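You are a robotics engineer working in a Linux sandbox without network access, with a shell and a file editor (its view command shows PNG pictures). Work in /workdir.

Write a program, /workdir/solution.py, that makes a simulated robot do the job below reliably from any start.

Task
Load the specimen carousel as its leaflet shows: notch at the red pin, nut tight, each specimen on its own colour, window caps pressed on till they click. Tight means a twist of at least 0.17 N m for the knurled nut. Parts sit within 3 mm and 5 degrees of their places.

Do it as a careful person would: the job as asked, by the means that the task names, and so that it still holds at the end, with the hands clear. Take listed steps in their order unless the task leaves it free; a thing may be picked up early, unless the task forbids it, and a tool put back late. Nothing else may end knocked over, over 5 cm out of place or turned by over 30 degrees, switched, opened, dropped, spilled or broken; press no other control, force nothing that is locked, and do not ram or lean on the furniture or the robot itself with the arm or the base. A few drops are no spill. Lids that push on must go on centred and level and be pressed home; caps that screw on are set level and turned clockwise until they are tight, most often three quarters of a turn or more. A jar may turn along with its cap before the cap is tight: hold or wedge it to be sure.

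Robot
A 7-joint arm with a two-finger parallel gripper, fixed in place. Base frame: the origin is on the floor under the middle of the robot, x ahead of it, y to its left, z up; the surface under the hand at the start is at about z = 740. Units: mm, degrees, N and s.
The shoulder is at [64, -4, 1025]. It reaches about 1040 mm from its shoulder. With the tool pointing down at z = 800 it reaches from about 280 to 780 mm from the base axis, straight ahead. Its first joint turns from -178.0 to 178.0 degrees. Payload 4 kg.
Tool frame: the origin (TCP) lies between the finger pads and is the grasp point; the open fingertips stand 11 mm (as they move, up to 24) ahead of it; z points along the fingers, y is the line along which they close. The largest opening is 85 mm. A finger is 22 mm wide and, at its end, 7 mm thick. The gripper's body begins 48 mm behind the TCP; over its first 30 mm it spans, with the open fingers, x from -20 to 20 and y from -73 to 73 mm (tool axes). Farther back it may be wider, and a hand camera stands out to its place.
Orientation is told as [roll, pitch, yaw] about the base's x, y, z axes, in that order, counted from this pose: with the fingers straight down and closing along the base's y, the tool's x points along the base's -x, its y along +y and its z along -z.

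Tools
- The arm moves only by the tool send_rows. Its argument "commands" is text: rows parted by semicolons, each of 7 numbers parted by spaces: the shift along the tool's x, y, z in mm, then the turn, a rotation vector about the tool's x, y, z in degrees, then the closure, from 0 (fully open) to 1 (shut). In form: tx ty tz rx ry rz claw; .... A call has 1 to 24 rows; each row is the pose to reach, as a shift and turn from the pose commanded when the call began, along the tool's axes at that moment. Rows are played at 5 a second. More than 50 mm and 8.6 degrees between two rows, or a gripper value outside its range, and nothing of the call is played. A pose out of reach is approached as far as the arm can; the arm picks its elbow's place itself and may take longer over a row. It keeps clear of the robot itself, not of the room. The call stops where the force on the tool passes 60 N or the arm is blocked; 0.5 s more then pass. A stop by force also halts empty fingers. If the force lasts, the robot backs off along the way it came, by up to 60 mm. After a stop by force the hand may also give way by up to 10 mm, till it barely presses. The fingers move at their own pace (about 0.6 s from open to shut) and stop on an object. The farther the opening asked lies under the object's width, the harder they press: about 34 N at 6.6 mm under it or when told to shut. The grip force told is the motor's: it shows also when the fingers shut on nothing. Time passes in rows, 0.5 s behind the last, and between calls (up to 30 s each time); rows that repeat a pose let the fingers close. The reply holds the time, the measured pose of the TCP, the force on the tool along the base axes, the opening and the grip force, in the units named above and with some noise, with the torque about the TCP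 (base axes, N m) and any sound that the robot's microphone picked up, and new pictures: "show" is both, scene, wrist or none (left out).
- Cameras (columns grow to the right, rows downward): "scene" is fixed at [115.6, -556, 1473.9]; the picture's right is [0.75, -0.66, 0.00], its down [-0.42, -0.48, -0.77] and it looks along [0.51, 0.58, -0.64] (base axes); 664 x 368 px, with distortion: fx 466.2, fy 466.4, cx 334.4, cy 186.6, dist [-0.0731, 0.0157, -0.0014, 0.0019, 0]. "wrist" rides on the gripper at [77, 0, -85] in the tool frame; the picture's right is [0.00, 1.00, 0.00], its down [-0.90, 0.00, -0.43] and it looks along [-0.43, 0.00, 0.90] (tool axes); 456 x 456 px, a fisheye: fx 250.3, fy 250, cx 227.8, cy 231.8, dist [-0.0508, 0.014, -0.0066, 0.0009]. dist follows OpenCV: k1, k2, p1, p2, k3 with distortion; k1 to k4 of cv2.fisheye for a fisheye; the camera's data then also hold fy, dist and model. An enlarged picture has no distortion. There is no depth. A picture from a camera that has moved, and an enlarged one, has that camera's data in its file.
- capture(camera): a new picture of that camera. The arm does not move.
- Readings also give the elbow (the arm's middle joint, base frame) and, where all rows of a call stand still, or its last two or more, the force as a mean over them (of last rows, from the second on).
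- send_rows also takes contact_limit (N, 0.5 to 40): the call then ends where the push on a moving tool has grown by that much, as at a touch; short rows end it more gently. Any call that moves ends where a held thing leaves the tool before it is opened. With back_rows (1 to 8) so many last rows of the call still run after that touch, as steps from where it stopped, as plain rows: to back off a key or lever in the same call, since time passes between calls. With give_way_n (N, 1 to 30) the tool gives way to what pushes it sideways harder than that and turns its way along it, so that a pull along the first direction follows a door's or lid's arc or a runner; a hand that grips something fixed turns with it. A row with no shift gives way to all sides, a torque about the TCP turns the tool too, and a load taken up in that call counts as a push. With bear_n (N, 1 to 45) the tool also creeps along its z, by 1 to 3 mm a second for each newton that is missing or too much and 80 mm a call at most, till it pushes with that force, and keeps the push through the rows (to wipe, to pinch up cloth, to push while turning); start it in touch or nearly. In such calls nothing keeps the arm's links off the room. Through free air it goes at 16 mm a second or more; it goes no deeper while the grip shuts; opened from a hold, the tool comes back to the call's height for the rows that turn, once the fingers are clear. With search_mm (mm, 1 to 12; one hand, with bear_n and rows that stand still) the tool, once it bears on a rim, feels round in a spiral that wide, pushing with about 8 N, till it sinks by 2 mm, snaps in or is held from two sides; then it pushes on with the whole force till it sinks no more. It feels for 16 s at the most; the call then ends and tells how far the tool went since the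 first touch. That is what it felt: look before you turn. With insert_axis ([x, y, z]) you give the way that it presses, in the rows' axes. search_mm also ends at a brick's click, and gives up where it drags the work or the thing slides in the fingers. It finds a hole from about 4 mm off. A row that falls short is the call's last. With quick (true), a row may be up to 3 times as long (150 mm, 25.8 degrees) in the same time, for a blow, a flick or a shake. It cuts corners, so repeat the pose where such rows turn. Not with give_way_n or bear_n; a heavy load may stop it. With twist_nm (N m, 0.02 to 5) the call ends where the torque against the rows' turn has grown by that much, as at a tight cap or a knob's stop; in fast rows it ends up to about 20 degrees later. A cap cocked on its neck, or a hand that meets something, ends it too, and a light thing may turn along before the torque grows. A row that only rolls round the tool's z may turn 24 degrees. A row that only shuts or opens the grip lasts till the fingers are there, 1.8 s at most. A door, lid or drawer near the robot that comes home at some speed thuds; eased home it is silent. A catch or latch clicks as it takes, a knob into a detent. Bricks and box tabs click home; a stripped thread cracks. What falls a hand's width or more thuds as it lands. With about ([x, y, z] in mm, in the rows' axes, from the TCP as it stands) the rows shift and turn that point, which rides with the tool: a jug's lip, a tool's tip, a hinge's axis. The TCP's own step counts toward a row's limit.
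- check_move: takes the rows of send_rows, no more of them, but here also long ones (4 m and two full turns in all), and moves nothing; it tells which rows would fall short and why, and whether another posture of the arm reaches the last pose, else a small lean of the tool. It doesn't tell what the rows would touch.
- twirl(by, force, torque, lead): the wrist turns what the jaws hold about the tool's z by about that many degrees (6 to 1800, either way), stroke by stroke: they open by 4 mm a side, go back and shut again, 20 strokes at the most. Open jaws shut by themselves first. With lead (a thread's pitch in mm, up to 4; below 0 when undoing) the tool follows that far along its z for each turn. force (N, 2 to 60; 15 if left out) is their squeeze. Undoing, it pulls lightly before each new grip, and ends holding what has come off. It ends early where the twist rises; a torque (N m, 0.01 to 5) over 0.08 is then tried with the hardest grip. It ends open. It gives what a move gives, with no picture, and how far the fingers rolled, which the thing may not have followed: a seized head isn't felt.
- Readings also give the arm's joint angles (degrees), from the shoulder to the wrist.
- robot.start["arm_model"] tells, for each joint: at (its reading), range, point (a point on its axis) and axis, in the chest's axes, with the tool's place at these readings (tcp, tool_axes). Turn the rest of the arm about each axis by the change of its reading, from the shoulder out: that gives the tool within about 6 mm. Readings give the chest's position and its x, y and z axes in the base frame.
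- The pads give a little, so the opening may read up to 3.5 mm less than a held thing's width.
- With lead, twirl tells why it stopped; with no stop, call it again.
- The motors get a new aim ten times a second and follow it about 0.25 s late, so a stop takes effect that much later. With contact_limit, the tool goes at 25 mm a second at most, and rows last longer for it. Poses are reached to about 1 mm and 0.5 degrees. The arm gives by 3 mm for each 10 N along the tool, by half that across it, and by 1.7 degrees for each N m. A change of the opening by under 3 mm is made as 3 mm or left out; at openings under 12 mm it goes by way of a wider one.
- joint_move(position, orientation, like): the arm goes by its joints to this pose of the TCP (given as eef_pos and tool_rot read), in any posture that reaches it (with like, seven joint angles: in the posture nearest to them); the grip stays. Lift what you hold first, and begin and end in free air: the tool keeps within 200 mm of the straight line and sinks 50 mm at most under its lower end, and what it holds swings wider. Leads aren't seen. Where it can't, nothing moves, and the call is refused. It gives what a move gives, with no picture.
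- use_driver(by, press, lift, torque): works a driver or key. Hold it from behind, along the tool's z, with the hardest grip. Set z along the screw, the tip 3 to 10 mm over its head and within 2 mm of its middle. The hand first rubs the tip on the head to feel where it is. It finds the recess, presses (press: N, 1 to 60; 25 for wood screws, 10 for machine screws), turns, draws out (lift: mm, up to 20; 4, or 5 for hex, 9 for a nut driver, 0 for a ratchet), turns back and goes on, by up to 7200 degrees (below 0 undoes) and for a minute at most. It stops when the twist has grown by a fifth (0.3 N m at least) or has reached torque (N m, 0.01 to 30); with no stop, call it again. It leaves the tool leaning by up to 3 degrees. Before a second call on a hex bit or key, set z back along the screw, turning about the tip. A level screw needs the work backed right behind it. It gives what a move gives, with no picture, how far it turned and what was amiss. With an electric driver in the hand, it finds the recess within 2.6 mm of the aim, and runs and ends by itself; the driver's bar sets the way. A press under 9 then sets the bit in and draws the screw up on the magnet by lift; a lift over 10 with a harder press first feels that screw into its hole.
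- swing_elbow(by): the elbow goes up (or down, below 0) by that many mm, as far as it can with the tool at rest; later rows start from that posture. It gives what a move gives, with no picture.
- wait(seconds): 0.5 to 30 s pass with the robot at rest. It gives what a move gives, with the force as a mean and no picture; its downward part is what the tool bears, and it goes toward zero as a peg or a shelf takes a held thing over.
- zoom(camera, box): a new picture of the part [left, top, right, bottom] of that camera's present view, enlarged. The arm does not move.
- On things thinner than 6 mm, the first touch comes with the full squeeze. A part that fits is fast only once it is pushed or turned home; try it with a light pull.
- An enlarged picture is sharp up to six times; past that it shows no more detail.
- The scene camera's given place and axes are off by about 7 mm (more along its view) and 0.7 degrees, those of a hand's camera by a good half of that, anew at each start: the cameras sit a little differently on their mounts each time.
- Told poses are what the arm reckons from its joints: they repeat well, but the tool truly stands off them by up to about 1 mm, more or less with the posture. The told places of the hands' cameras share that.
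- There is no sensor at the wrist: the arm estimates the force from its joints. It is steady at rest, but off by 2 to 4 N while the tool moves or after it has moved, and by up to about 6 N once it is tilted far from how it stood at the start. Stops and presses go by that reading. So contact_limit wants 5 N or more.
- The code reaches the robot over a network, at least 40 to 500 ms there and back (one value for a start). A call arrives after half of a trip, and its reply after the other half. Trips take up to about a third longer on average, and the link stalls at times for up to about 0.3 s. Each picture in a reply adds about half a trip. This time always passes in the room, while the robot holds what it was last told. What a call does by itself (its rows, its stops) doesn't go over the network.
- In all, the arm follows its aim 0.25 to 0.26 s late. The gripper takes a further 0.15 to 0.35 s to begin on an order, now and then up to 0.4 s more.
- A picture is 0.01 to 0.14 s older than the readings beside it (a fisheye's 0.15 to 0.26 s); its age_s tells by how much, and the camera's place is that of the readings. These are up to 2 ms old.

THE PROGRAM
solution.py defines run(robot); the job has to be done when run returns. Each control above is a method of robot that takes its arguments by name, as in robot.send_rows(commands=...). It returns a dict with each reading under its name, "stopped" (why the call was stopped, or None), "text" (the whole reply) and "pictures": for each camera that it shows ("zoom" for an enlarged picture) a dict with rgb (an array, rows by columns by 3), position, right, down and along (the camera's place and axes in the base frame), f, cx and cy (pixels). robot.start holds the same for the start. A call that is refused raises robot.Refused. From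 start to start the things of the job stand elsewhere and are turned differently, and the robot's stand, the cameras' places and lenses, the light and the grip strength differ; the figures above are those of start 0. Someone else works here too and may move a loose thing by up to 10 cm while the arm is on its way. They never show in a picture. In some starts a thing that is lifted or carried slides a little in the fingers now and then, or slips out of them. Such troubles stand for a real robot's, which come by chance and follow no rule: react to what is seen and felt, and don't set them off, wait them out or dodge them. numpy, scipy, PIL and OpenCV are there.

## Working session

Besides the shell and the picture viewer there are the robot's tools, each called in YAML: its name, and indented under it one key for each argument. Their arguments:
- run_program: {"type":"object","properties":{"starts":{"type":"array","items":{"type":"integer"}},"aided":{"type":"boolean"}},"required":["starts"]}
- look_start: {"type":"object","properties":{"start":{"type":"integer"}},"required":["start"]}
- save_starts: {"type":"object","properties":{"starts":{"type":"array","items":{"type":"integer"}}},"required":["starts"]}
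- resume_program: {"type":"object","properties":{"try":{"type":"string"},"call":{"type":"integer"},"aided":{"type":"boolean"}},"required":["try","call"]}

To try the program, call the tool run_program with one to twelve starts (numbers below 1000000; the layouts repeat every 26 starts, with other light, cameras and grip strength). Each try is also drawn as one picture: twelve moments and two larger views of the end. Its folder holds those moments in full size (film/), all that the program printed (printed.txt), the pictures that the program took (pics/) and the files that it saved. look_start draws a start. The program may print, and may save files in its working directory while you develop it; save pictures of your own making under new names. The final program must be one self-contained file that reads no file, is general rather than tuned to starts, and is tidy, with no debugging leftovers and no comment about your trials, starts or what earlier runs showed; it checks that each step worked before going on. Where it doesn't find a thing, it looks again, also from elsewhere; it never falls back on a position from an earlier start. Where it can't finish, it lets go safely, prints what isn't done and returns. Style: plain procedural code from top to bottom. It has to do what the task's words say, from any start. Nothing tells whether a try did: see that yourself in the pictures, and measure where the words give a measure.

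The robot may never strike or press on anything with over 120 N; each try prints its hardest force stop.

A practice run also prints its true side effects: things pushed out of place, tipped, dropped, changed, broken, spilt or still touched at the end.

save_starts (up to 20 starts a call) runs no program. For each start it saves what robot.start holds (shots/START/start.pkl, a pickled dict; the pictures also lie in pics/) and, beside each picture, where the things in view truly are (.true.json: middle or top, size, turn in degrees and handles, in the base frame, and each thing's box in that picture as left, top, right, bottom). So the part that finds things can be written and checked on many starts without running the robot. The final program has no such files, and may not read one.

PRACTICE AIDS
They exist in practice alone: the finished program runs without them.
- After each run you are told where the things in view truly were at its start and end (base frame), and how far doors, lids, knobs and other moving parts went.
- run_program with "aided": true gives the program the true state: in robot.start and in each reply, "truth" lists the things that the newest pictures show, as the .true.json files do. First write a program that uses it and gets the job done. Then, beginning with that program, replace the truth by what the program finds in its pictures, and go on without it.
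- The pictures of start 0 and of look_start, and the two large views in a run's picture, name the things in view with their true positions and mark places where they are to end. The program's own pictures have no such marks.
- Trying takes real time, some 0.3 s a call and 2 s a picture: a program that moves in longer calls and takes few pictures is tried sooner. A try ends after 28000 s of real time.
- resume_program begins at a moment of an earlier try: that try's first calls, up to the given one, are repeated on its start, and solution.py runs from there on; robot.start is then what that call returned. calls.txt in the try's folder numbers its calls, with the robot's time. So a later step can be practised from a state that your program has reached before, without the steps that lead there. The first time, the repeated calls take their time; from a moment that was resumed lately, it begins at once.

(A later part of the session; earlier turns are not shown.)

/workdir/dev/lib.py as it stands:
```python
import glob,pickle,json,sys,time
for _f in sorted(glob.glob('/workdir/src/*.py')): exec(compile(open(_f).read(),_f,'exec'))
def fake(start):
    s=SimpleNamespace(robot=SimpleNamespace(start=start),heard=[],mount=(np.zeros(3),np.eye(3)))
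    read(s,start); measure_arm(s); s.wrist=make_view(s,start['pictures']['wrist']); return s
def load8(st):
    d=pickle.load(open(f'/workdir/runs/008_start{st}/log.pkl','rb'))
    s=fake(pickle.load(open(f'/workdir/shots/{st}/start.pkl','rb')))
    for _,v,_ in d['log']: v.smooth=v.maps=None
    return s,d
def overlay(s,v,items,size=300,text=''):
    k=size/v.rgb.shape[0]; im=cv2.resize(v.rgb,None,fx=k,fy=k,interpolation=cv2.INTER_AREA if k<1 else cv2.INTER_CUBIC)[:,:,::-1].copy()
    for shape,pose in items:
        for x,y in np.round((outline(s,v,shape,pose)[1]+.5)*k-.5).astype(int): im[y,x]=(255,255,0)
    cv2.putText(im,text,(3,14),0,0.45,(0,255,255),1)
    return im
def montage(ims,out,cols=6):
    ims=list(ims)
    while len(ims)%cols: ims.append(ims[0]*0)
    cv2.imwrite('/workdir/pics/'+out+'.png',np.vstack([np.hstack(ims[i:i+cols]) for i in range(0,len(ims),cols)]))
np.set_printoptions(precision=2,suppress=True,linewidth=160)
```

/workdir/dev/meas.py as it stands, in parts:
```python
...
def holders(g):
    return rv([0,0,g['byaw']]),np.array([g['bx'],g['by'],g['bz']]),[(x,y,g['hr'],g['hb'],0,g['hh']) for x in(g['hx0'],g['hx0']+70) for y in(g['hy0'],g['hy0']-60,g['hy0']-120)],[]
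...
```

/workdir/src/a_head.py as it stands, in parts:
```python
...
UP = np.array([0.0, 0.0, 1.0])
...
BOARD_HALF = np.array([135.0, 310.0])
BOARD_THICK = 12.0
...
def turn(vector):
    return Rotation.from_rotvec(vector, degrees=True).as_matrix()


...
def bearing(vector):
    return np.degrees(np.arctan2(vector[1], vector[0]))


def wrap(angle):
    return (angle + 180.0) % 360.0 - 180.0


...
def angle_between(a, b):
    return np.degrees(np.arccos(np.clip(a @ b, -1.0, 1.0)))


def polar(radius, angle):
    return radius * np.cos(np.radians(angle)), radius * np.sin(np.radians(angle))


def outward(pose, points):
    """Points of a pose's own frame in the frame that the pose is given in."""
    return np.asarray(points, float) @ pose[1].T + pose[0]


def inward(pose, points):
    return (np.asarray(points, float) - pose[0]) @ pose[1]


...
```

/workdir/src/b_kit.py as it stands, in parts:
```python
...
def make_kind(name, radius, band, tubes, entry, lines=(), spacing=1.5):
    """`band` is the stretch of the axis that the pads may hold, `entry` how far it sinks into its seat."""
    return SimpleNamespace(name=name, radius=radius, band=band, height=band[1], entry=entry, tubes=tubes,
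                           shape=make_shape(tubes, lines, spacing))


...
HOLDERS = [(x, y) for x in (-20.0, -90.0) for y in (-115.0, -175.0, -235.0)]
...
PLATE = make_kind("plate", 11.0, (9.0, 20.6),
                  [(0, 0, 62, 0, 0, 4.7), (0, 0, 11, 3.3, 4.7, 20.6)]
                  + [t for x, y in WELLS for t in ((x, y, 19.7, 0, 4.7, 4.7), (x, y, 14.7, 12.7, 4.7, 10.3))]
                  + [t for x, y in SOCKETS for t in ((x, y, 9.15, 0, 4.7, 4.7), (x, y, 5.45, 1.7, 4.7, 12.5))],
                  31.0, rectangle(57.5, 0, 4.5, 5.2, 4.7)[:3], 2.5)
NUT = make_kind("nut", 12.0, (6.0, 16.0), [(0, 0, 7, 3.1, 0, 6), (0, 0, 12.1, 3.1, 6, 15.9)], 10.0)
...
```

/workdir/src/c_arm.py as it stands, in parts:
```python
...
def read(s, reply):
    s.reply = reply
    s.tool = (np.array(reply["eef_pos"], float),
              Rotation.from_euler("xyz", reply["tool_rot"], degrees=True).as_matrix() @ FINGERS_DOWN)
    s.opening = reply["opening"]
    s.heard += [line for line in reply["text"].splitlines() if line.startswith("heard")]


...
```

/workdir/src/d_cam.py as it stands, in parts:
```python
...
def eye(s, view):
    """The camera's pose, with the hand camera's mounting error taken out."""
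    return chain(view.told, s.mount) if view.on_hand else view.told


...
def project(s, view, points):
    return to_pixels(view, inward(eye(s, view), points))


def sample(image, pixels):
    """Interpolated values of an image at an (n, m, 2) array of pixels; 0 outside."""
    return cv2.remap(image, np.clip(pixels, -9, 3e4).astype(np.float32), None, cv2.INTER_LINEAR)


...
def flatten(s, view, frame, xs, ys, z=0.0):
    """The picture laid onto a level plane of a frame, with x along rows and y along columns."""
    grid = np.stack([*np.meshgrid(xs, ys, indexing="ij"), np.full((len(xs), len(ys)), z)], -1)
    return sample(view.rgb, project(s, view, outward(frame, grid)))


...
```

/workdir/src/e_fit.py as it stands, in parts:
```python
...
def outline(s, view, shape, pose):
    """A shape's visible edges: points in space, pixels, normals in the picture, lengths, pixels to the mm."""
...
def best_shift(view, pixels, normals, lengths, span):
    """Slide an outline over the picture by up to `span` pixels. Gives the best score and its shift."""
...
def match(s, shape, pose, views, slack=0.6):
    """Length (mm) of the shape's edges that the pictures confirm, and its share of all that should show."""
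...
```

```bash
cd /workdir; python - <<'E'
p='src/b_kit.py'; t=open(p).read()
a=t.index("NUT = ")
t=t[:a]+'''NUT = make_kind("nut", 12.0, (6.0, 16.0), [(0, 0, 7, 3.25, 0, 6), (0, 0, 12.2, 3.25, 6, 15.8)], 10.0)
MOUNT = make_kind("mount", 12.5, (0.0, 18.0), [(0, 0, 12.38, 0, 0.7, 17.55)], 5.5)
CAP = make_kind("cap", 16.6, (0.0, 20.0), [(0, 0, 16.9, 14.9, 0, 20.2), (0, 0, 15.5, 10.6, 19.8, 20.1)], 18.0)
STUB = make_kind("stub", 6.35, (7.5, 18.0),
                 [(0, 0, 1.55, 0, 0.3, 8.2), (0, 0, 6.42, 0, 8.2, 17.8), (0, 0, 4.1, 0, 17.8, 17.8)], 7.0, spacing=1.0)


'''
open(p,'w').write(t)
E
python dev/t_dims.py | tail -5
cat > src/f_find.py <<'E'
# ---------------------------------------------------------------- finding things

def axis_turns():
    """Turns that point an upright axis every way, about 15 degrees apart."""
    turns = [np.eye(3), turn([180.0, 0, 0])]
    for tilt in range(15, 180, 15):
        count = round(24 * np.sin(np.radians(tilt)))
        turns += [turn([*polar(tilt, k * 360 / count), 0]) for k in range(count)]
    return turns


def lowest(kind, axes):
    """Height of a part's lowest point over its middle."""
    rise, reach = axes[2, 2], np.hypot(*axes[2, :2])
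    return min((z - kind.height / 2) * rise - tube[2] * reach for tube in kind.tubes for z in tube[4:])


def middle_of(kind, pose):
    return outward(pose, kind.height / 2 * UP)


def pose_about(kind, middle, axes):
    return middle - axes[:, 2] * kind.height / 2, axes


def recognise(s, kinds, near, views):
    """The kind and pose that best explain the edges near a point: (merit, share, kind, pose)."""
    results = []
    for kind in kinds:
        ranked = []
        for axes in axis_turns():
            pose = pose_about(kind, near, axes)
            score = 0.0
            for view in views:
                _, pixels, normals, lengths, scale = outline(s, view, kind.shape, pose)
                if len(pixels):
                    score += best_shift(view, pixels, normals, lengths, 9.0 * scale.mean())[0]
            ranked.append((score, pose))
        best = sorted(ranked, key=lambda entry: -entry[0])[:5]
        for _, pose in ranked[:2] + best:
            pose = fit(s, kind.shape, pose, views, [6, 6, 6, 10, 10, 10], span=9.0)
            found, share = match(s, kind.shape, pose, views)
            results.append((found * (1 - 0.55 / max(share, 0.01)), share, kind, pose))
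    return sorted(results, key=lambda entry: -entry[0])


E
cat > dev/t_rec.py <<'E'
exec(open('/workdir/dev/lib.py').read())
cal=pickle.load(open('/workdir/dev/cal.pkl','rb'))
K={'polished mount':MOUNT,'knurled nut':NUT,'tall stub':STUB,'window cap':CAP}
rng=np.random.default_rng(0); ims=[]
for st in cal:
    s,d=load8(st); s.mount=cal[st][0]
    groups={}
    for tag,v,t in d['log']:
        if tag=='part' and t['name'] in K: groups.setdefault(id(t),(t,[]))[1].append(v)
    for t,vs in groups.values():
        if t['tilt']<5 and st not in (0,6): continue
        t0=time.time()
        R=recognise(s,list(K.values()),np.array(t['centre'])+rng.normal(0,2,3),vs[:2])
        m,sh,k,p=R[0]
        other=[r for r in R if r[2] is not k or angle_between(r[3][1][:,2],p[1][:,2])>20]
        o=other[0]
        print(st,t['name'],t['tilt'],'->',k.name,np.array([m,sh,angle_between(p[1][:,2],UP)]),middle_of(k,p)-t['centre'],'| next',o[2].name,np.array([o[0],o[1],angle_between(o[3][1][:,2],UP)]),round(time.time()-t0,1))
        if t['tilt']>5: ims+=[overlay(s,v,[(k.shape,p)]) for v in vs]
montage(ims,'m')
E
python dev/t_rec.py
```

```text
mount [ 0.1  -0.3  -0.15  0.97] [0.49 0.47 0.31 0.03] 0.9248312102753725
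plate [-0.08 -0.37 -0.11  0.9 ] [0.29 0.52 0.09 0.01] 0.8862041060806449
nut [-0.13 -0.36  1.06  0.94] [0.46 0.57 2.41 0.02] 0.8935204666425728
stub [-0.28 -0.32 -0.11  0.99] [0.51 0.58 0.46 0.  ] 0.9802088336237811
cap [ 0.02 -0.37  0.47  0.72] [0.5  0.45 0.43 0.02] 0.6571240216388364
0 polished mount 0 -> mount [54.49  0.99  0.53] [-0.14 -0.59 -0.29] | next mount [ 54.44   0.99 179.47] 0.9
0 polished mount 0 -> mount [55.37  1.    0.61] [ 0.02 -0.75  0.23] | next mount [ 55.36   1.   179.39] 0.8
0 polished mount 0 -> mount [48.12  0.94  0.58] [-0.5  -0.74 -0.65] | next mount [ 48.09   0.94 179.42] 0.8
0 knurled nut 0 -> nut [57.44  0.99  0.76] [-0.17 -0.68  3.54] | next mount [ 42.53   0.99 169.62] 0.9
0 tall stub 0 -> stub [40.69  0.99  1.58] [-0.53  0.16 -0.75] | next stub [31.91  0.93 27.6 ] 1.0
0 window cap 0 -> cap [63.11  0.73  1.01] [-0.23 -0.5   0.56] | next mount [41.17  0.99  3.02] 0.8
0 tall stub 0 -> stub [40.6  1.   1.5] [-0.19 -1.39 -0.09] | next stub [31.67  0.93 27.28] 0.8
0 window cap 0 -> cap [62.91  0.73  1.62] [-0.06 -0.62  0.27] | next mount [42.89  0.98  3.54] 0.7
0 tall stub 0 -> stub [40.26  0.99  0.49] [-0.36 -0.82  0.07] | next stub [31.47  0.93 27.29] 1.1
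0 tall stub 0 -> stub [40.95  1.    1.42] [ 0.   -0.14  0.19] | next stub [29.6   0.92 27.81] 0.8
0 window cap 0 -> cap [62.02  0.73  0.82] [-0.31 -0.29  0.63] | next mount [ 39.87   0.99 177.54] 1.0
0 tall stub 0 -> stub [39.57  0.98  0.77] [-0.61 -1.09  0.01] | next cap [33.75  0.73 98.48] 0.7
0 tall stub 180 -> stub [ 63.52   0.93 179.55] [-0.2  -0.59  0.15] | next stub [25.91  0.69  2.57] 1.5
3 polished mount 90 -> mount [59.11  0.82 89.69] [-0.56  0.61  0.07] | next mount [58.09  0.82 90.34] 1.5
3 window cap 31 -> cap [106.24   0.7   29.86] [-0.57  0.47  2.53] | next mount [15.97  0.62 60.5 ] 1.7
6 polished mount 0 -> mount [ 48.91   0.94 179.14] [-0.39  0.79 -0.53] | next mount [48.89  0.94  0.86] 0.9
6 polished mount 0 -> mount [ 55.36   1.   179.56] [-0.18  0.45  0.21] | next mount [55.25  0.99  0.45] 0.9
6 polished mount 0 -> mount [54.82  0.99  0.23] [ 0.34  0.33 -0.26] | next mount [ 54.79   0.99 179.83] 0.9
6 knurled nut 0 -> nut [57.95  0.97  2.42] [-0.01 -0.57 -1.23] | next mount [37.36  0.97 25.46] 0.7
6 tall stub 0 -> stub [38.75  0.99  0.2 ] [-0.76  0.5  -0.58] | next stub [ 26.07   0.88 178.99] 0.8
6 tall stub 0 -> stub [36.35  0.99  6.67] [-1.43  0.52  0.  ] | next stub [ 19.27   0.81 174.72] 1.0
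6 window cap 0 -> cap [68.72  0.72  1.52] [ 0.53  0.53 -0.26] | next mount [ 26.62   0.76 175.86] 1.0
6 window cap 0 -> cap [63.26  0.73  2.28] [-0.55  0.04  0.11] | next mount [ 39.59   0.99 176.12] 1.0
6 tall stub 0 -> stub [40.53  0.99  0.54] [-0.33  0.28  0.16] | next stub [29.82  0.9  28.66] 0.7
6 tall stub 0 -> stub [40.55  1.    1.39] [-0.09 -0.42 -0.73] | next stub [ 28.56   0.87 179.  ] 0.8
6 tall stub 0 -> stub [40.56  0.99  1.46] [-0.48  1.   -0.05] | next stub [29.16  0.9  27.9 ] 1.0
6 tall stub 0 -> stub [40.8   1.    0.68] [-0.53  0.14 -0.89] | next stub [30.04  0.91 28.63] 0.8
6 window cap 28 -> cap [121.83   0.72  27.14] [0.08 1.19 0.45] | next cap [ -1.46   0.55 162.67] 1.4
7 window cap 31 -> cap [109.15   0.7   28.81] [-0.64 -0.    1.25] | next mount [ -3.86   0.53 122.3 ] 2.0
9 tall stub 90 -> stub [54.89  0.87 93.55] [0.54 0.7  1.46] | next stub [15.98  0.64 94.76] 1.7
12 polished mount 90 -> mount [59.33  0.86 90.79] [-0.24 -0.6   0.55] | next mount [57.31  0.85 89.39] 1.5
```

```bash
cd /workdir; sed -i 's/\[(0, 0, 16.9, 14.9, 0, 20.2), (0, 0, 15.5, 10.6, 19.8, 20.1)\]/[(0, 0, 16.9, 14.9, 0, 19.8), (0, 0, 16.9, 10.6, 19.8, 20.2)]/' src/b_kit.py; python dev/t_dims.py | tail -1
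cat > dev/t_col.py <<'E'
exec(open('/workdir/dev/lib.py').read())
cal=pickle.load(open('/workdir/dev/cal.pkl','rb'))
K={'polished mount':MOUNT,'knurled nut':NUT,'tall stub':STUB,'window cap':CAP}
xs,ys=np.arange(-300,150,2.),np.arange(-450,450,2.)
X,Y=np.meshgrid(xs,ys,indexing='ij'); out=np.maximum(abs(X)-135,abs(Y)-310)
ch=lambda c:np.array([np.log(c[0]/c[1]),np.log(c[2]/c[1]),c[1]])
for st in cal:
    s,d=load8(st); s.mount=cal[st][0]; b=cal[st][1]
    row=[]
    for tag,v,t in d['log']:
        if tag=='survey':
            f=flatten(s,v,b,xs,ys).astype(float); ok=f.min(2)>0
            B=f[ok&(out<-5)]; T=f[ok&(out>15)]
            row.append(np.r_[ch(np.median(B,0)),ch(np.median(T,0))])
    row=np.array(row); print(st,row.mean(0),row.std(0))
E
python dev/t_col.py
```

```text
cap [ 0.03 -0.37  0.42  0.96] [0.5  0.45 0.46 0.05] 0.8343778331998793
0 [-0.   -0.07 93.83   nan   nan   nan] [0.   0.01 5.05  nan  nan  nan]
1 [-0.02 -0.01 71.33   nan   nan   nan] [0.01 0.   3.82  nan  nan  nan]
3 [-0.02 -0.04 86.5    nan   nan   nan] [0.   0.01 5.28  nan  nan  nan]
5 [ 0.   -0.04 78.     nan   nan   nan] [0.01 0.01 3.27  nan  nan  nan]
6 [-0.01 -0.05 74.83   nan   nan   nan] [0.01 0.01 2.41  nan  nan  nan]
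7 [-0.   -0.04 83.33   nan   nan   nan] [0.   0.01 2.98  nan  nan  nan]
9 [-0.03 -0.   86.17   nan   nan   nan] [0.01 0.01 5.61  nan  nan  nan]
12 [ 0.03 -0.05 73.67   nan   nan   nan] [0.01 0.01 3.77  nan  nan  nan]
numpy/_core/fromnumeric.py:3860: RuntimeWarning: Mean of empty slice.
  return _methods._mean(a, axis=axis, dtype=dtype,
numpy/_core/_methods.py:136: RuntimeWarning: invalid value encountered in divide
  ret = um.true_divide(
```

```bash
cd /workdir; cat > dev/t_col.py <<'E'
exec(open('/workdir/dev/lib.py').read())
cal=pickle.load(open('/workdir/dev/cal.pkl','rb'))
K={'polished mount':MOUNT,'knurled nut':NUT,'tall stub':STUB,'window cap':CAP}
def hsv(c): 
    h,sa,v=cv2.cvtColor(np.float32([[c]])/255,cv2.COLOR_RGB2HSV)[0,0]; return f"{wrap(h):4.0f} {sa:.2f} {v*255:3.0f}"
rows=[]
for st in cal:
    s,d=load8(st); s.mount=cal[st][0]; b=cal[st][1]
    for tag,v,t in d['log']:
        if tag=='part' and t['name']=='carousel plate':
            a=np.arange(0,360,10)
            print(st,' | '.join(hsv(np.median(sample(v.rgb,project(s,v,outward(cal[st][3],np.c_[(*polar(r,a),0*a+4.7)]+[x,y,0]))[None])[0],0)) for (x,y),r in zip(WELLS+SOCKETS,[17.5]*3+[7.6]*6)))
        if tag=='part' and t['name'] in K and t['tilt']<5:
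            k=K[t['name']]; pose=fit(s,k.shape,(np.array([*t['centre'][:2],t['foot_top_z'][0]]),np.eye(3)),[v],[5,5,0,0,0,0],span=5)
            if match(s,k.shape,pose,[v])[1]<.6: continue
            a=np.arange(0,360,10); E=inward(pose,eye(s,v)[0])
            top=np.c_[(*polar(k.radius*.83,a),0*a+k.height)]
            side=np.vstack([np.c_[(*polar(k.radius,bearing(E)+a/4-45),0*a+z)] for z in (11,13,15)])
            c=[np.median(sample(v.rgb,project(s,v,outward(pose,P))[None])[0],0) for P in (top,side,top*[.1,.1,1])]
            bg=np.median(v.rgb.reshape(-1,3),0)
            rows.append(f"{k.name:6}{hsv(c[0])} | {hsv(c[1])} | {hsv(c[2])} | bg {hsv(bg)} st{st}")
print('\n'.join(sorted(rows,key=lambda r:(r[:6],float(r[6:10])))))
E
python dev/t_col.py
```

```text
0    5 0.78 140 |   43 0.20  36 |  123 0.55  98 |  -78 0.40  83 |   22 0.82 157 |   44 0.19 159 |   27 0.64  74 |   45 0.81 150 | -143 0.57 107
1    4 0.77 124 |   52 0.14  30 |  126 0.56  86 |  -85 0.44  80 |   22 0.81 139 |   44 0.13 144 |   26 0.64  66 |   46 0.80 126 | -141 0.59  96
3    4 0.77 131 |   48 0.16  32 |  127 0.56  93 |  -84 0.45  80 |   22 0.81 144 |   49 0.14 152 |   29 0.63  68 |   47 0.81 136 | -143 0.60 102
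5    4 0.78 120 |   40 0.19  32 |  123 0.53  74 |  -76 0.43  84 |   24 0.79 128 |   42 0.17 144 |   27 0.64  72 |   46 0.82 134 | -140 0.57  88
6    5 0.78 128 |   45 0.18  32 |  125 0.56  90 |  -80 0.42  80 |   22 0.82 144 |   45 0.18 147 |   27 0.66  70 |   45 0.81 132 | -142 0.58  99
7    5 0.78 130 |   44 0.17  32 |  125 0.54  90 |  -81 0.41  79 |   22 0.82 146 |   39 0.17 150 |   26 0.63  70 |   45 0.81 134 | -141 0.57 100
9    4 0.73 136 |   60 0.11  37 |  127 0.55  98 |  -87 0.43  96 |   24 0.77 158 |   49 0.11 161 |   25 0.60  82 |   48 0.81 148 | -145 0.62 106
12    4 0.78 128 |   26 0.21  34 |  123 0.54  86 |  -75 0.42  76 |   21 0.82 141 |   35 0.19 150 |   25 0.67  72 |   42 0.82 132 | -141 0.57  96
cap     37 0.73 104 |   38 0.72 106 |   24 0.09  28 | bg   45 0.17  72 st12
cap     38 0.73 120 |   38 0.71 135 |   36 0.07  37 | bg   49 0.13  86 st5
cap     38 0.74 110 |   38 0.72 110 |   30 0.10  30 | bg   48 0.14  70 st12
cap     38 0.73 113 |   37 0.73 114 |   60 0.09  32 | bg   47 0.12  73 st12
cap     39 0.73 110 |   38 0.69 118 |   60 0.09  35 | bg   49 0.14  80 st5
cap     39 0.74 100 |   38 0.69 103 |   60 0.07  28 | bg   54 0.14  71 st6
cap     39 0.72 118 |   39 0.69 132 |   60 0.04  36 | bg   43 0.15  91 st7
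cap     39 0.72 109 |   40 0.70 118 |   36 0.07  35 | bg   45 0.10  80 st7
cap     40 0.72 128 |   39 0.71 137 |   48 0.06  39 | bg   55 0.14  92 st0
cap     40 0.72 126 |   39 0.72 137 |   60 0.07  41 | bg   55 0.12  89 st0
cap     40 0.72 120 |   40 0.71 127 |   48 0.12  42 | bg   60 0.08  84 st0
cap     40 0.72  94 |   39 0.72  98 |   60 0.04  28 | bg   80 0.04  67 st1
cap     40 0.69 186 |   39 0.55  53 |    0 0.05  19 | bg   60 0.10  78 st5
cap     40 0.70 158 |   42 0.58  43 |  120 0.06  18 | bg   60 0.11  63 st6
cap     40 0.72 101 |   40 0.72 105 |  180 0.04  28 | bg   69 0.10  71 st9
cap     40 0.71 120 |   40 0.71 123 |  120 0.01  38 | bg   75 0.05  83 st9
cap     41 0.69 167 |   42 0.56  43 | -120 0.03  18 | bg   70 0.09  66 st1
cap     41 0.71 109 |   40 0.72 117 |   72 0.08  32 | bg   69 0.09  77 st3
cap     41 0.72 122 |   41 0.71 126 |  150 0.03  35 | bg   60 0.11  84 st9
cap     42 0.69 160 |   41 0.59  37 | -160 0.09  17 | bg   60 0.15  67 st1
cap     42 0.72 104 |   40 0.72 110 |  105 0.07  28 | bg   53 0.12  77 st3
mount    4 0.87 107 |    2 0.78  68 |   42 0.79  73 | bg    0 0.02  58 st1
mount    4 0.81 152 |    3 0.78  85 |   42 0.75 132 | bg   45 0.06  68 st6
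mount    4 0.84 149 |    2 0.75  96 |   42 0.77 102 | bg   20 0.07  82 st7
mount    4 0.84 140 |    2 0.71  91 |   43 0.77  95 | bg  -30 0.03  79 st9
mount    5 0.85 166 |    3 0.75 108 |   43 0.77 111 | bg   30 0.11  91 st0
mount    5 0.74 172 |    2 0.77  94 |   43 0.71 202 | bg   24 0.06  78 st5
mount    5 0.87 130 |    3 0.78  87 |   41 0.80  88 | bg   22 0.11  72 st12
mount   34 0.14  51 |   60 0.04  26 |   45 0.15 176 | bg   60 0.03  76 st7
mount   39 0.16  53 |   60 0.08  26 |   43 0.15 182 | bg   60 0.03  73 st5
mount   42 0.12  42 |  120 0.02  24 |   50 0.16 146 | bg  120 0.03  72 st1
mount   42 0.09  56 |  120 0.03  31 |   58 0.11 183 | bg  100 0.04  84 st3
mount   43 0.20  35 |   60 0.07  30 |   48 0.23 100 | bg   60 0.07  87 st0
mount   46 0.12  54 |  120 0.19  42 |   51 0.13 179 | bg  120 0.18 131 st9
mount   50 0.22  27 |  100 0.28  32 |   45 0.24  85 | bg  105 0.21 112 st6
mount  125 0.55 128 |  130 0.60  72 |   24 0.69 172 | bg   84 0.06  77 st5
mount  126 0.59 143 |  128 0.57  85 |   24 0.70 166 | bg   77 0.08  86 st0
mount  126 0.62  90 |  127 0.57  61 |   23 0.77  80 | bg   60 0.07  68 st12
mount  127 0.64  83 |  128 0.59  49 |   25 0.78  72 | bg   80 0.09  64 st6
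mount  128 0.64 102 |  129 0.58  67 |   25 0.74  88 | bg   96 0.07  75 st3
mount  128 0.63 105 |  129 0.57  70 |   24 0.74  98 | bg   84 0.06  77 st7
mount  129 0.65  88 |  130 0.60  58 |   24 0.76  76 | bg  120 0.06  65 st1
mount  130 0.63 104 |  132 0.58  69 |   24 0.73  90 | bg  156 0.06  79 st9
nut     39 0.74 106 |   40 0.70 115 |   60 0.50   2 | bg   42 0.11  87 st0
nut     39 0.76  83 |   41 0.72  88 |    0 0.00   1 | bg   30 0.12  68 st5
nut     39 0.74  95 |   39 0.72 102 |   45 0.80   5 | bg   40 0.08  77 st7
nut     39 0.70 162 |   36 0.59  56 |   33 0.91  22 | bg   43 0.09  76 st12
nut     40 0.71 160 |   38 0.60  53 |   35 0.90  21 | bg   60 0.07  72 st6
nut     41 0.74  86 |   41 0.71  92 |    0 0.00   1 | bg   40 0.04  70 st1
nut     41 0.69 160 |   37 0.52  59 |   36 0.87  23 | bg  160 0.04  81 st9
nut     42 0.68 172 |   41 0.55  53 |   36 0.87  23 | bg   80 0.08  77 st3
stub  -143 0.61 137 | -142 0.61  71 |   43 0.83 168 | bg   60 0.09  75 st0
stub  -143 0.64 115 | -166 0.28  75 |   44 0.87 105 | bg  109 0.21 104 st3
stub  -142 0.62 110 | -142 0.64  74 |   41 0.87 122 | bg   30 0.03  76 st5
stub  -142 0.65 110 | -143 0.41  71 |   42 0.89 100 | bg  100 0.05  66 st6
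stub  -142 0.62 106 | -145 0.33  76 |   41 0.87 104 | bg   45 0.06  67 st12
stub  -141 0.58 149 | -142 0.61  67 |   43 0.82 202 | bg   60 0.02  81 st7
stub  -140 0.61 148 | -142 0.66  76 |   44 0.82 188 | bg -165 0.05  82 st9
stub   -87 0.45 104 |  -98 0.32  63 |   43 0.84 124 | bg  117 0.19 120 st9
stub   -84 0.46  82 |  -86 0.49  43 |   43 0.87 103 | bg  120 0.10  73 st1
stub   -84 0.45 101 |  -89 0.32  64 |   42 0.85 126 | bg  108 0.21 122 st3
stub   -83 0.44 113 |  -82 0.45  74 |   42 0.84 144 | bg   80 0.04  80 st7
stub   -81 0.44 112 |  -81 0.44  66 |   42 0.85 144 | bg   60 0.04  76 st5
stub   -81 0.44 105 |  -83 0.43  64 |   42 0.85 131 | bg   75 0.05  75 st6
stub   -78 0.42 106 |  -79 0.41  72 |   42 0.85 139 | bg   60 0.05  85 st0
stub   -76 0.43  92 |  -78 0.44  59 |   41 0.87 123 | bg   40 0.08  76 st12
stub    21 0.79 192 |   23 0.79 114 |   43 0.83 184 | bg   92 0.23 124 st12
stub    22 0.78 170 |   23 0.82  87 |   44 0.83 163 | bg   90 0.22  91 st1
stub    22 0.81 160 |   22 0.79 107 |   43 0.87 120 | bg   80 0.04  74 st3
stub    22 0.79 177 |   24 0.79 101 |   43 0.83 167 | bg  101 0.22 115 st6
stub    22 0.80 199 |   24 0.76 134 |   42 0.84 148 | bg   98 0.21 129 st7
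stub    23 0.81 199 |   23 0.81 108 |   42 0.85 143 | bg   87 0.17 103 st0
stub    23 0.81 172 |   23 0.77  97 |   41 0.86 126 | bg   98 0.23 109 st5
stub    23 0.79 190 |   22 0.79 122 |   43 0.85 136 | bg  150 0.02  83 st9
stub    25 0.62  89 |   25 0.60  48 |   42 0.85 136 | bg   60 0.03  69 st5
stub    25 0.63  92 |   33 0.36  74 |   42 0.85 109 | bg   60 0.03  74 st7
stub    25 0.63  78 |   24 0.63  51 |   41 0.87 120 | bg   69 0.09  79 st12
stub    26 0.56 124 |   26 0.59  59 |   44 0.82 217 | bg   60 0.05  95 st0
stub    26 0.62  71 |   24 0.60  45 |   43 0.87 106 | bg   90 0.03  66 st1
stub    26 0.61  91 |   60 0.25  75 |   43 0.86 117 | bg  101 0.20  95 st3
stub    26 0.64  87 |   52 0.31  72 |   42 0.87 110 | bg  103 0.22 113 st6
stub    26 0.60  92 |   47 0.29  82 |   43 0.85 117 | bg  102 0.12  86 st9
stub    38 0.18 180 |   52 0.18  98 |   40 0.86 117 | bg   97 0.22 103 st12
stub    41 0.15 204 |   49 0.18 109 |   43 0.82 190 | bg  103 0.22 129 st5
stub    42 0.15 203 |   46 0.17 129 |   42 0.84 144 | bg   90 0.03  79 st7
stub    43 0.17 176 |   47 0.17 112 |   42 0.85 130 | bg   75 0.05  78 st6
stub    44 0.12 171 |   67 0.16 105 |   42 0.87 114 | bg  114 0.19 110 st1
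stub    44 0.87 178 |   43 0.85 106 |   41 0.86 121 | bg   51 0.10  72 st12
stub    45 0.85 169 |   45 0.84 114 |   41 0.86 124 | bg   60 0.07  76 st5
stub    45 0.85 158 |   44 0.84 103 |   42 0.86 118 | bg   75 0.06  70 st6
stub    45 0.84 182 |   45 0.82 124 |   41 0.84 134 | bg   90 0.09  90 st7
stub    46 0.85 146 |   48 0.82  94 |   43 0.88 105 | bg  105 0.22  93 st1
stub    46 0.80 222 |   45 0.83 128 |   45 0.81 200 | bg   90 0.04  91 st3
stub    47 0.14 210 |   51 0.15 128 |   43 0.85 139 | bg  120 0.03  79 st3
stub    48 0.17 232 |   50 0.20 119 |   44 0.82 206 | bg   97 0.24 144 st0
```

```bash
cd /workdir; cat > dev/t_sv.py <<'E'
exec(open('/workdir/dev/lib.py').read())
cal=pickle.load(open('/workdir/dev/cal.pkl','rb'))
ims=[]
xs,ys=np.arange(-300,260,1.),np.arange(-450,450,1.)
for st in (1,5,6,9):
    s,d=load8(st); s.mount=cal[st][0]; b=cal[st][1]
    best=np.zeros((len(xs),len(ys),3),np.uint8); w=np.full(best.shape[:2],1e9)
    X,Y=np.meshgrid(xs,ys,indexing='ij')
    for tag,v,t in d['log']:
        if tag=='survey':
            f=flatten(s,v,b,xs,ys,3.); e=inward(b,eye(s,v)[0]); dist=np.hypot(X-e[0],Y-e[1]); dist[cv2.erode(f.min(2),np.ones((5,5)))==0]=2e9
            m=dist<w; best[m]=f[m]; w[m]=dist[m]
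    ims.append(best[::-1,::-1,::-1].copy())
montage(ims,'m',2)
E
python dev/t_sv.py
```

```text
(no output)
```

View /workdir/pics/m.png

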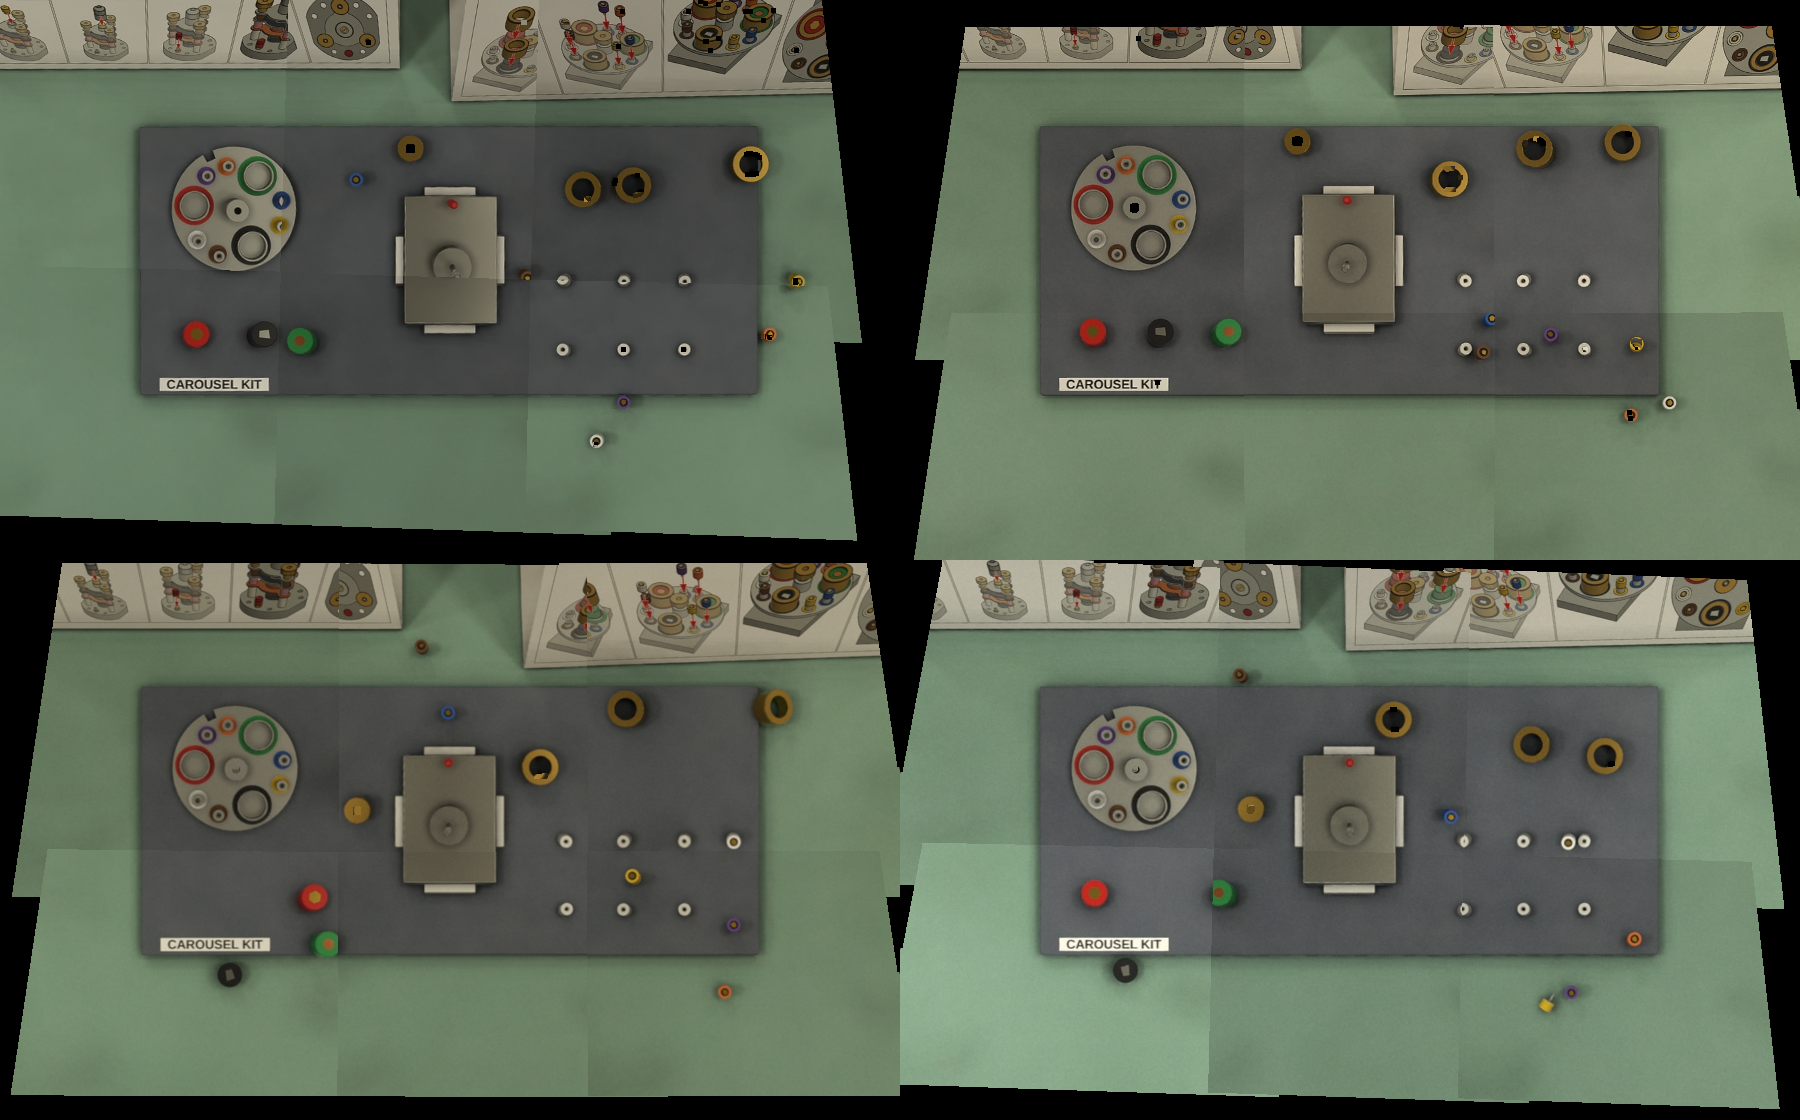

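```bash
cd /workdir; cat >> src/b_kit.py <<'E'
PAINTS = {"table": (104, 125, 99), "board": (79, 80, 77), "brass": (125, 96, 36), "red": (135, 30, 24),
          "green": (40, 98, 46), "black": (36, 35, 31), "purple": (80, 57, 101), "orange": (165, 82, 33),
          "white": (175, 168, 147), "brown": (80, 51, 30), "yellow": (165, 130, 27), "blue": (47, 76, 120)}
COLOURS = {"nut": ["brass"], "cap": ["brass"] * 3, "mount": ["red", "green", "black"],
           "stub": ["purple", "orange", "white", "brown", "yellow", "blue"]}
MAP_X, MAP_Y = np.arange(-400.0, 400.0), np.arange(-560.0, 560.0)


E
cat > src/e_map.py <<'E'
# ---------------------------------------------------------------- what stands where

def drum(pose, x, y, radius, bottom, top):
    angles = np.arange(0.0, 360.0, 12.0)
    return outward(pose, np.vstack([np.c_[(*polar(radius, angles), 0 * angles + z)] for z in (bottom, top)]) + [x, y, 0])


def brick(pose, x, y, half_x, half_y, bottom, top):
    return outward(pose, [(x + i * half_x, y + j * half_y, z) for i in (-1, 1) for j in (-1, 1) for z in (bottom, top)])


def part_solids(part):
    return [drum(part.pose, x, y, radius, bottom, top) for x, y, radius, _, bottom, top in part.kind.tubes if top > bottom]


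def fixture_solids(s):
    """The corners of each convex piece that stands on the board: stand, fences and holders."""
    fences = [(69.5, 0, 4.5, 26), (-69.5, 0, 4.5, 26), (0, 49.5, 26, 4.5), (0, -49.5, 26, 4.5)]
    return ([brick(s.stand, 0, 0, 65, 45, 0, 14), drum(s.stand, 0, 0, 18, 14, 28), drum(s.stand, 0, 0, 3, 28, 59)]
            + [brick(s.stand, *fence, 0, 12) for fence in fences]
            + [drum(s.board, x, y, 6, 0, 8) for x, y in HOLDERS] + [drum(s.stand, 58.5, 0, 4, 14, 40)])


def stamp(image, points, value):
    """Raise a map to `value` inside the hull of points of the board's frame."""
    hull = cv2.convexHull(np.round((points[:, 1::-1] - [MAP_Y[0], MAP_X[0]]) * 8).astype(np.int32))
    left, top = np.maximum(hull.min(axis=(0, 1)) // 8, 0)
    right, bottom = np.maximum(hull.max(axis=(0, 1)) // 8 + 2, 0)
    window = image[top:bottom, left:right]
    if window.size:
        inside = cv2.fillConvexPoly(np.zeros(window.shape, np.uint8), hull - np.int32([left, top]) * 8, 1, shift=3) > 0
        window[inside] = np.maximum(window[inside], value)


def beyond_board(x, y):
    """How far points of the board's frame lie outside its edge."""
    return np.maximum(np.abs(x) - BOARD_HALF[0], np.abs(y) - BOARD_HALF[1])


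E
python - <<'E'
p='/workdir/src/f_find.py'; t=open(p).read()
a=t.index('def axis_turns')
t=t[:a]+'''def paint_gaps(rgb, names):
    """How unlike each named paint the colours are; light and shade count for little."""
    own = np.log(np.asarray(rgb, np.float32) + 12)
    gaps = []
    for name in names:
        gap = own - np.log(np.float32(PAINTS[name]) + 12)
        gaps.append(np.sqrt(np.maximum((gap ** 2).sum(axis=-1) - 0.9 * gap.sum(axis=-1) ** 2 / 3, 0)))
    return np.stack(gaps, -1)


def disc(radius):
    return cv2.getStructuringElement(cv2.MORPH_ELLIPSE, (2 * radius + 1,) * 2)


def overhead(s, views, solids=()):
    """One picture of the table from above, each spot from the nearest view, and what the solids cover in it."""
    x, y = np.meshgrid(MAP_X, MAP_Y, indexing="ij")
    picture, covered, nearest = np.zeros((*x.shape, 3), np.uint8), np.ones(x.shape, np.uint8), np.full(x.shape, np.inf)
    for view in views:
        camera = inward(s.board, eye(s, view)[0])
        pixels = project(s, view, outward(s.board, np.stack([x, y, 0 * x], -1)))
        inside = ((pixels > 2) & (pixels < np.array(view.rgb.shape[1::-1]) - [3, 16])).all(axis=2)
        cover = np.zeros(x.shape, np.uint8)
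        for solid in solids:
            rays = inward(s.board, solid) - camera
            stamp(cover, camera - rays * camera[2] / rays[:, 2:], 1)
        distance = np.hypot(x - camera[0], y - camera[1])
        take = inside & (distance < nearest)
        picture[take], covered[take], nearest[take] = sample(view.rgb, pixels)[take], cover[take], distance[take]
    return picture, cv2.dilate(covered, disc(3)) > 0


def paints_of(picture):
    """The name of the nearest paint for each spot of an overhead picture."""
    on_board = beyond_board(MAP_X[:, None], MAP_Y) < 0
    gain = np.float32(PAINTS["board"]) / np.median(picture[on_board & picture.any(axis=2)], axis=0)
    return np.array(list(PAINTS))[paint_gaps(cv2.GaussianBlur(picture, (0, 0), 0.8) * gain, PAINTS).argmin(axis=2)]


def leaflet_foot(picture):
    """For each y of the board's frame, the x at which the leaflets behind the board begin."""
    behind = MAP_X > BOARD_HALF[0] + 6
    paper = (paints_of(picture)[behind] != "table").astype(np.float32)
    paper = cv2.blur(paper, (91, 1)) > 0.6
    foot = MAP_X[behind][np.where(paper.any(axis=0), paper.argmax(axis=0), 0)]
    foot[~picture[behind][0].any(axis=1)] = np.median(foot[np.abs(MAP_Y) < BOARD_HALF[1]])
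    return cv2.erode(foot[None], np.ones((1, 81)))[0]


def find_spots(s, views, known):
    """Middles of what lies on the board and the table besides the fixtures and the known parts, largest first."""
    fixtures = fixture_solids(s) + [brick(s.board, -123, 234, 8, 57, 0, 0.3)]
    picture, plain = overhead(s, views, fixtures)
    hidden = overhead(s, views, [solid for part in known for solid in part_solids(part)] + fixtures[-2:-1])[1]
    paints = paints_of(picture)
    coloured = ~np.isin(paints, ["table", "board", "white", "black"])
    shown = (coloured | (paints == "black") | (paints == "white") & ~plain) & ~hidden & (MAP_X[:, None] < s.leaflets)
    shown = cv2.morphologyEx(shown.astype(np.uint8), cv2.MORPH_CLOSE, disc(1))
    for contour in cv2.findContours(shown, cv2.RETR_CCOMP, cv2.CHAIN_APPROX_SIMPLE)[0]:
        if cv2.contourArea(contour) < 600:
            cv2.drawContours(shown, [contour], 0, 1, -1)
    size = cv2.GaussianBlur(cv2.distanceTransform(shown, cv2.DIST_L2, 5), (0, 0), 1.0)
    spots = []
    while size.max() > 1.5 and len(spots) < 30:
        i, j = np.unravel_index(size.argmax(), size.shape)
        spots.append((outward(s.board, [MAP_X[i], MAP_Y[j], 9.0 - BOARD_THICK * (beyond_board(MAP_X[i], MAP_Y[j]) > 0)]), size[i, j]))
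        cv2.circle(size, (int(j), int(i)), int(size[i, j]) + 7, 0, -1)
    return spots, shown, picture


'''+t[a:]
open(p,'w').write(t)
E
cat > dev/t_sv.py <<'E'
exec(open('/workdir/dev/lib.py').read())
cal=pickle.load(open('/workdir/dev/cal.pkl','rb'))
ims=[]
for st in cal:
    s,d=load8(st); s.mount,s.board,s.stand,pl=cal[st]; t0=time.time()
    sv=[v for t,v,_ in d['log'] if t=='survey']
    s.leaflets=leaflet_foot(overhead(s,sv)[0])
    spots,shown,pic=find_spots(s,sv,[SimpleNamespace(kind=PLATE,pose=pl)])
    T=np.array([t['centre'] for t in d['truth'] if t['name'] in('polished mount','knurled nut','tall stub','window cap')])
    print(st,round(time.time()-t0,1),' '.join(f"{z:.1f}:{np.linalg.norm(T-p,axis=1).min():.0f}" for p,z in spots))
    pic=pic.copy(); pic[cv2.morphologyEx(shown,cv2.MORPH_GRADIENT,np.ones((2,2)))>0]=(0,255,255)
    pic[(s.leaflets-MAP_X[0]).astype(int),np.arange(len(MAP_Y))]=(255,0,0)
    ims.append(pic[150:680,80:-80][::-1,::-1,::-1].copy())
montage(ims[:6],'m',2)
E
python dev/t_sv.py
```

```text
0 3.1 18.5:2 17.7:1 17.6:3 13.2:2 12.6:2 12.4:5 12.3:2 6.5:0 6.2:1 5.7:1 5.3:5 5.3:4 4.5:1 2.8:161 2.5:110 2.4:30 2.3:14 2.0:120 1.9:8 1.9:40 1.9:106 1.7:75 1.6:102 1.5:66
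1 3.4 19.3:3 18.6:3 18.3:4 13.2:2 13.2:4 12.9:2 12.8:6 6.2:1 6.0:3 6.0:23 5.9:1 5.9:1 5.3:1 4.6:3 3.7:23 3.2:111 3.1:115 2.6:68 2.6:103 2.6:105 2.5:25 2.4:45 2.3:68 2.3:55 2.0:61 1.9:82 1.8:100 1.7:51 1.7:108 1.6:31
3 3.0 19.0:3 18.2:5 16.3:9 13.3:2 13.1:3 12.6:5 9.9:3 6.9:3 5.7:1 5.4:18 5.0:1 4.6:2 4.1:23 3.1:22 2.8:155 2.6:47 2.6:21 2.6:93 2.6:27 2.5:151 2.5:97 2.5:78 2.4:61 2.3:41 2.3:32 2.2:88 2.1:69 2.0:20 1.9:20 1.8:22
5 3.0 18.3:3 18.1:5 18.0:4 14.5:3 14.0:3 13.6:3 12.9:6 6.9:5 6.4:5 6.1:3 6.0:2 5.6:3 4.8:5 3.4:103 2.8:14 2.6:96 2.4:87 2.1:93 2.1:94 1.9:69 1.7:13 1.6:51 1.6:88
6 3.2 18.2:3 18.1:5 16.3:8 13.5:5 12.9:6 11.6:3 11.2:1 7.5:5 6.2:4 6.2:3 6.2:1 6.1:2 5.3:1 2.9:133 2.9:22 2.6:97 2.4:48 2.3:38 2.3:45 2.3:95 2.3:41 1.9:48 1.9:104 1.9:14 1.8:40 1.7:41 1.6:128 1.6:112 1.5:90
7 2.8 18.1:5 17.7:4 16.4:9 13.6:2 13.3:2 13.1:3 12.7:5 6.8:2 6.4:2 6.2:2 6.1:5 5.9:7 4.2:2 2.7:133 2.7:123 2.4:62 2.2:108 2.2:115 2.2:54 2.2:60 2.1:20 2.0:61 2.0:21 2.0:20 1.9:86 1.8:20 1.6:80 1.6:67
9 3.0 18.5:3 17.6:1 17.5:3 13.2:3 12.9:2 12.8:2 11.1:2 6.8:3 6.3:4 6.3:6 5.6:0 4.9:2 4.7:5 2.9:31 2.8:175 2.5:95 2.5:96 2.3:87 2.2:60 2.2:49 2.1:78 2.0:52 1.9:47 1.7:57 1.6:63 1.6:71 1.6:53 1.6:57 1.6:39 1.5:31
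12 3.2 18.3:2 17.9:4 17.7:1 14.3:1 13.3:2 12.2:1 9.3:4 7.3:4 6.3:5 6.3:3 6.2:2 6.0:2 3.4:1 3.1:21 2.9:128 2.7:21 2.7:118 2.6:107 2.4:82 2.4:113 2.3:91 2.3:56 2.2:104 2.1:84 2.0:63 1.9:14 1.7:70 1.6:113
```

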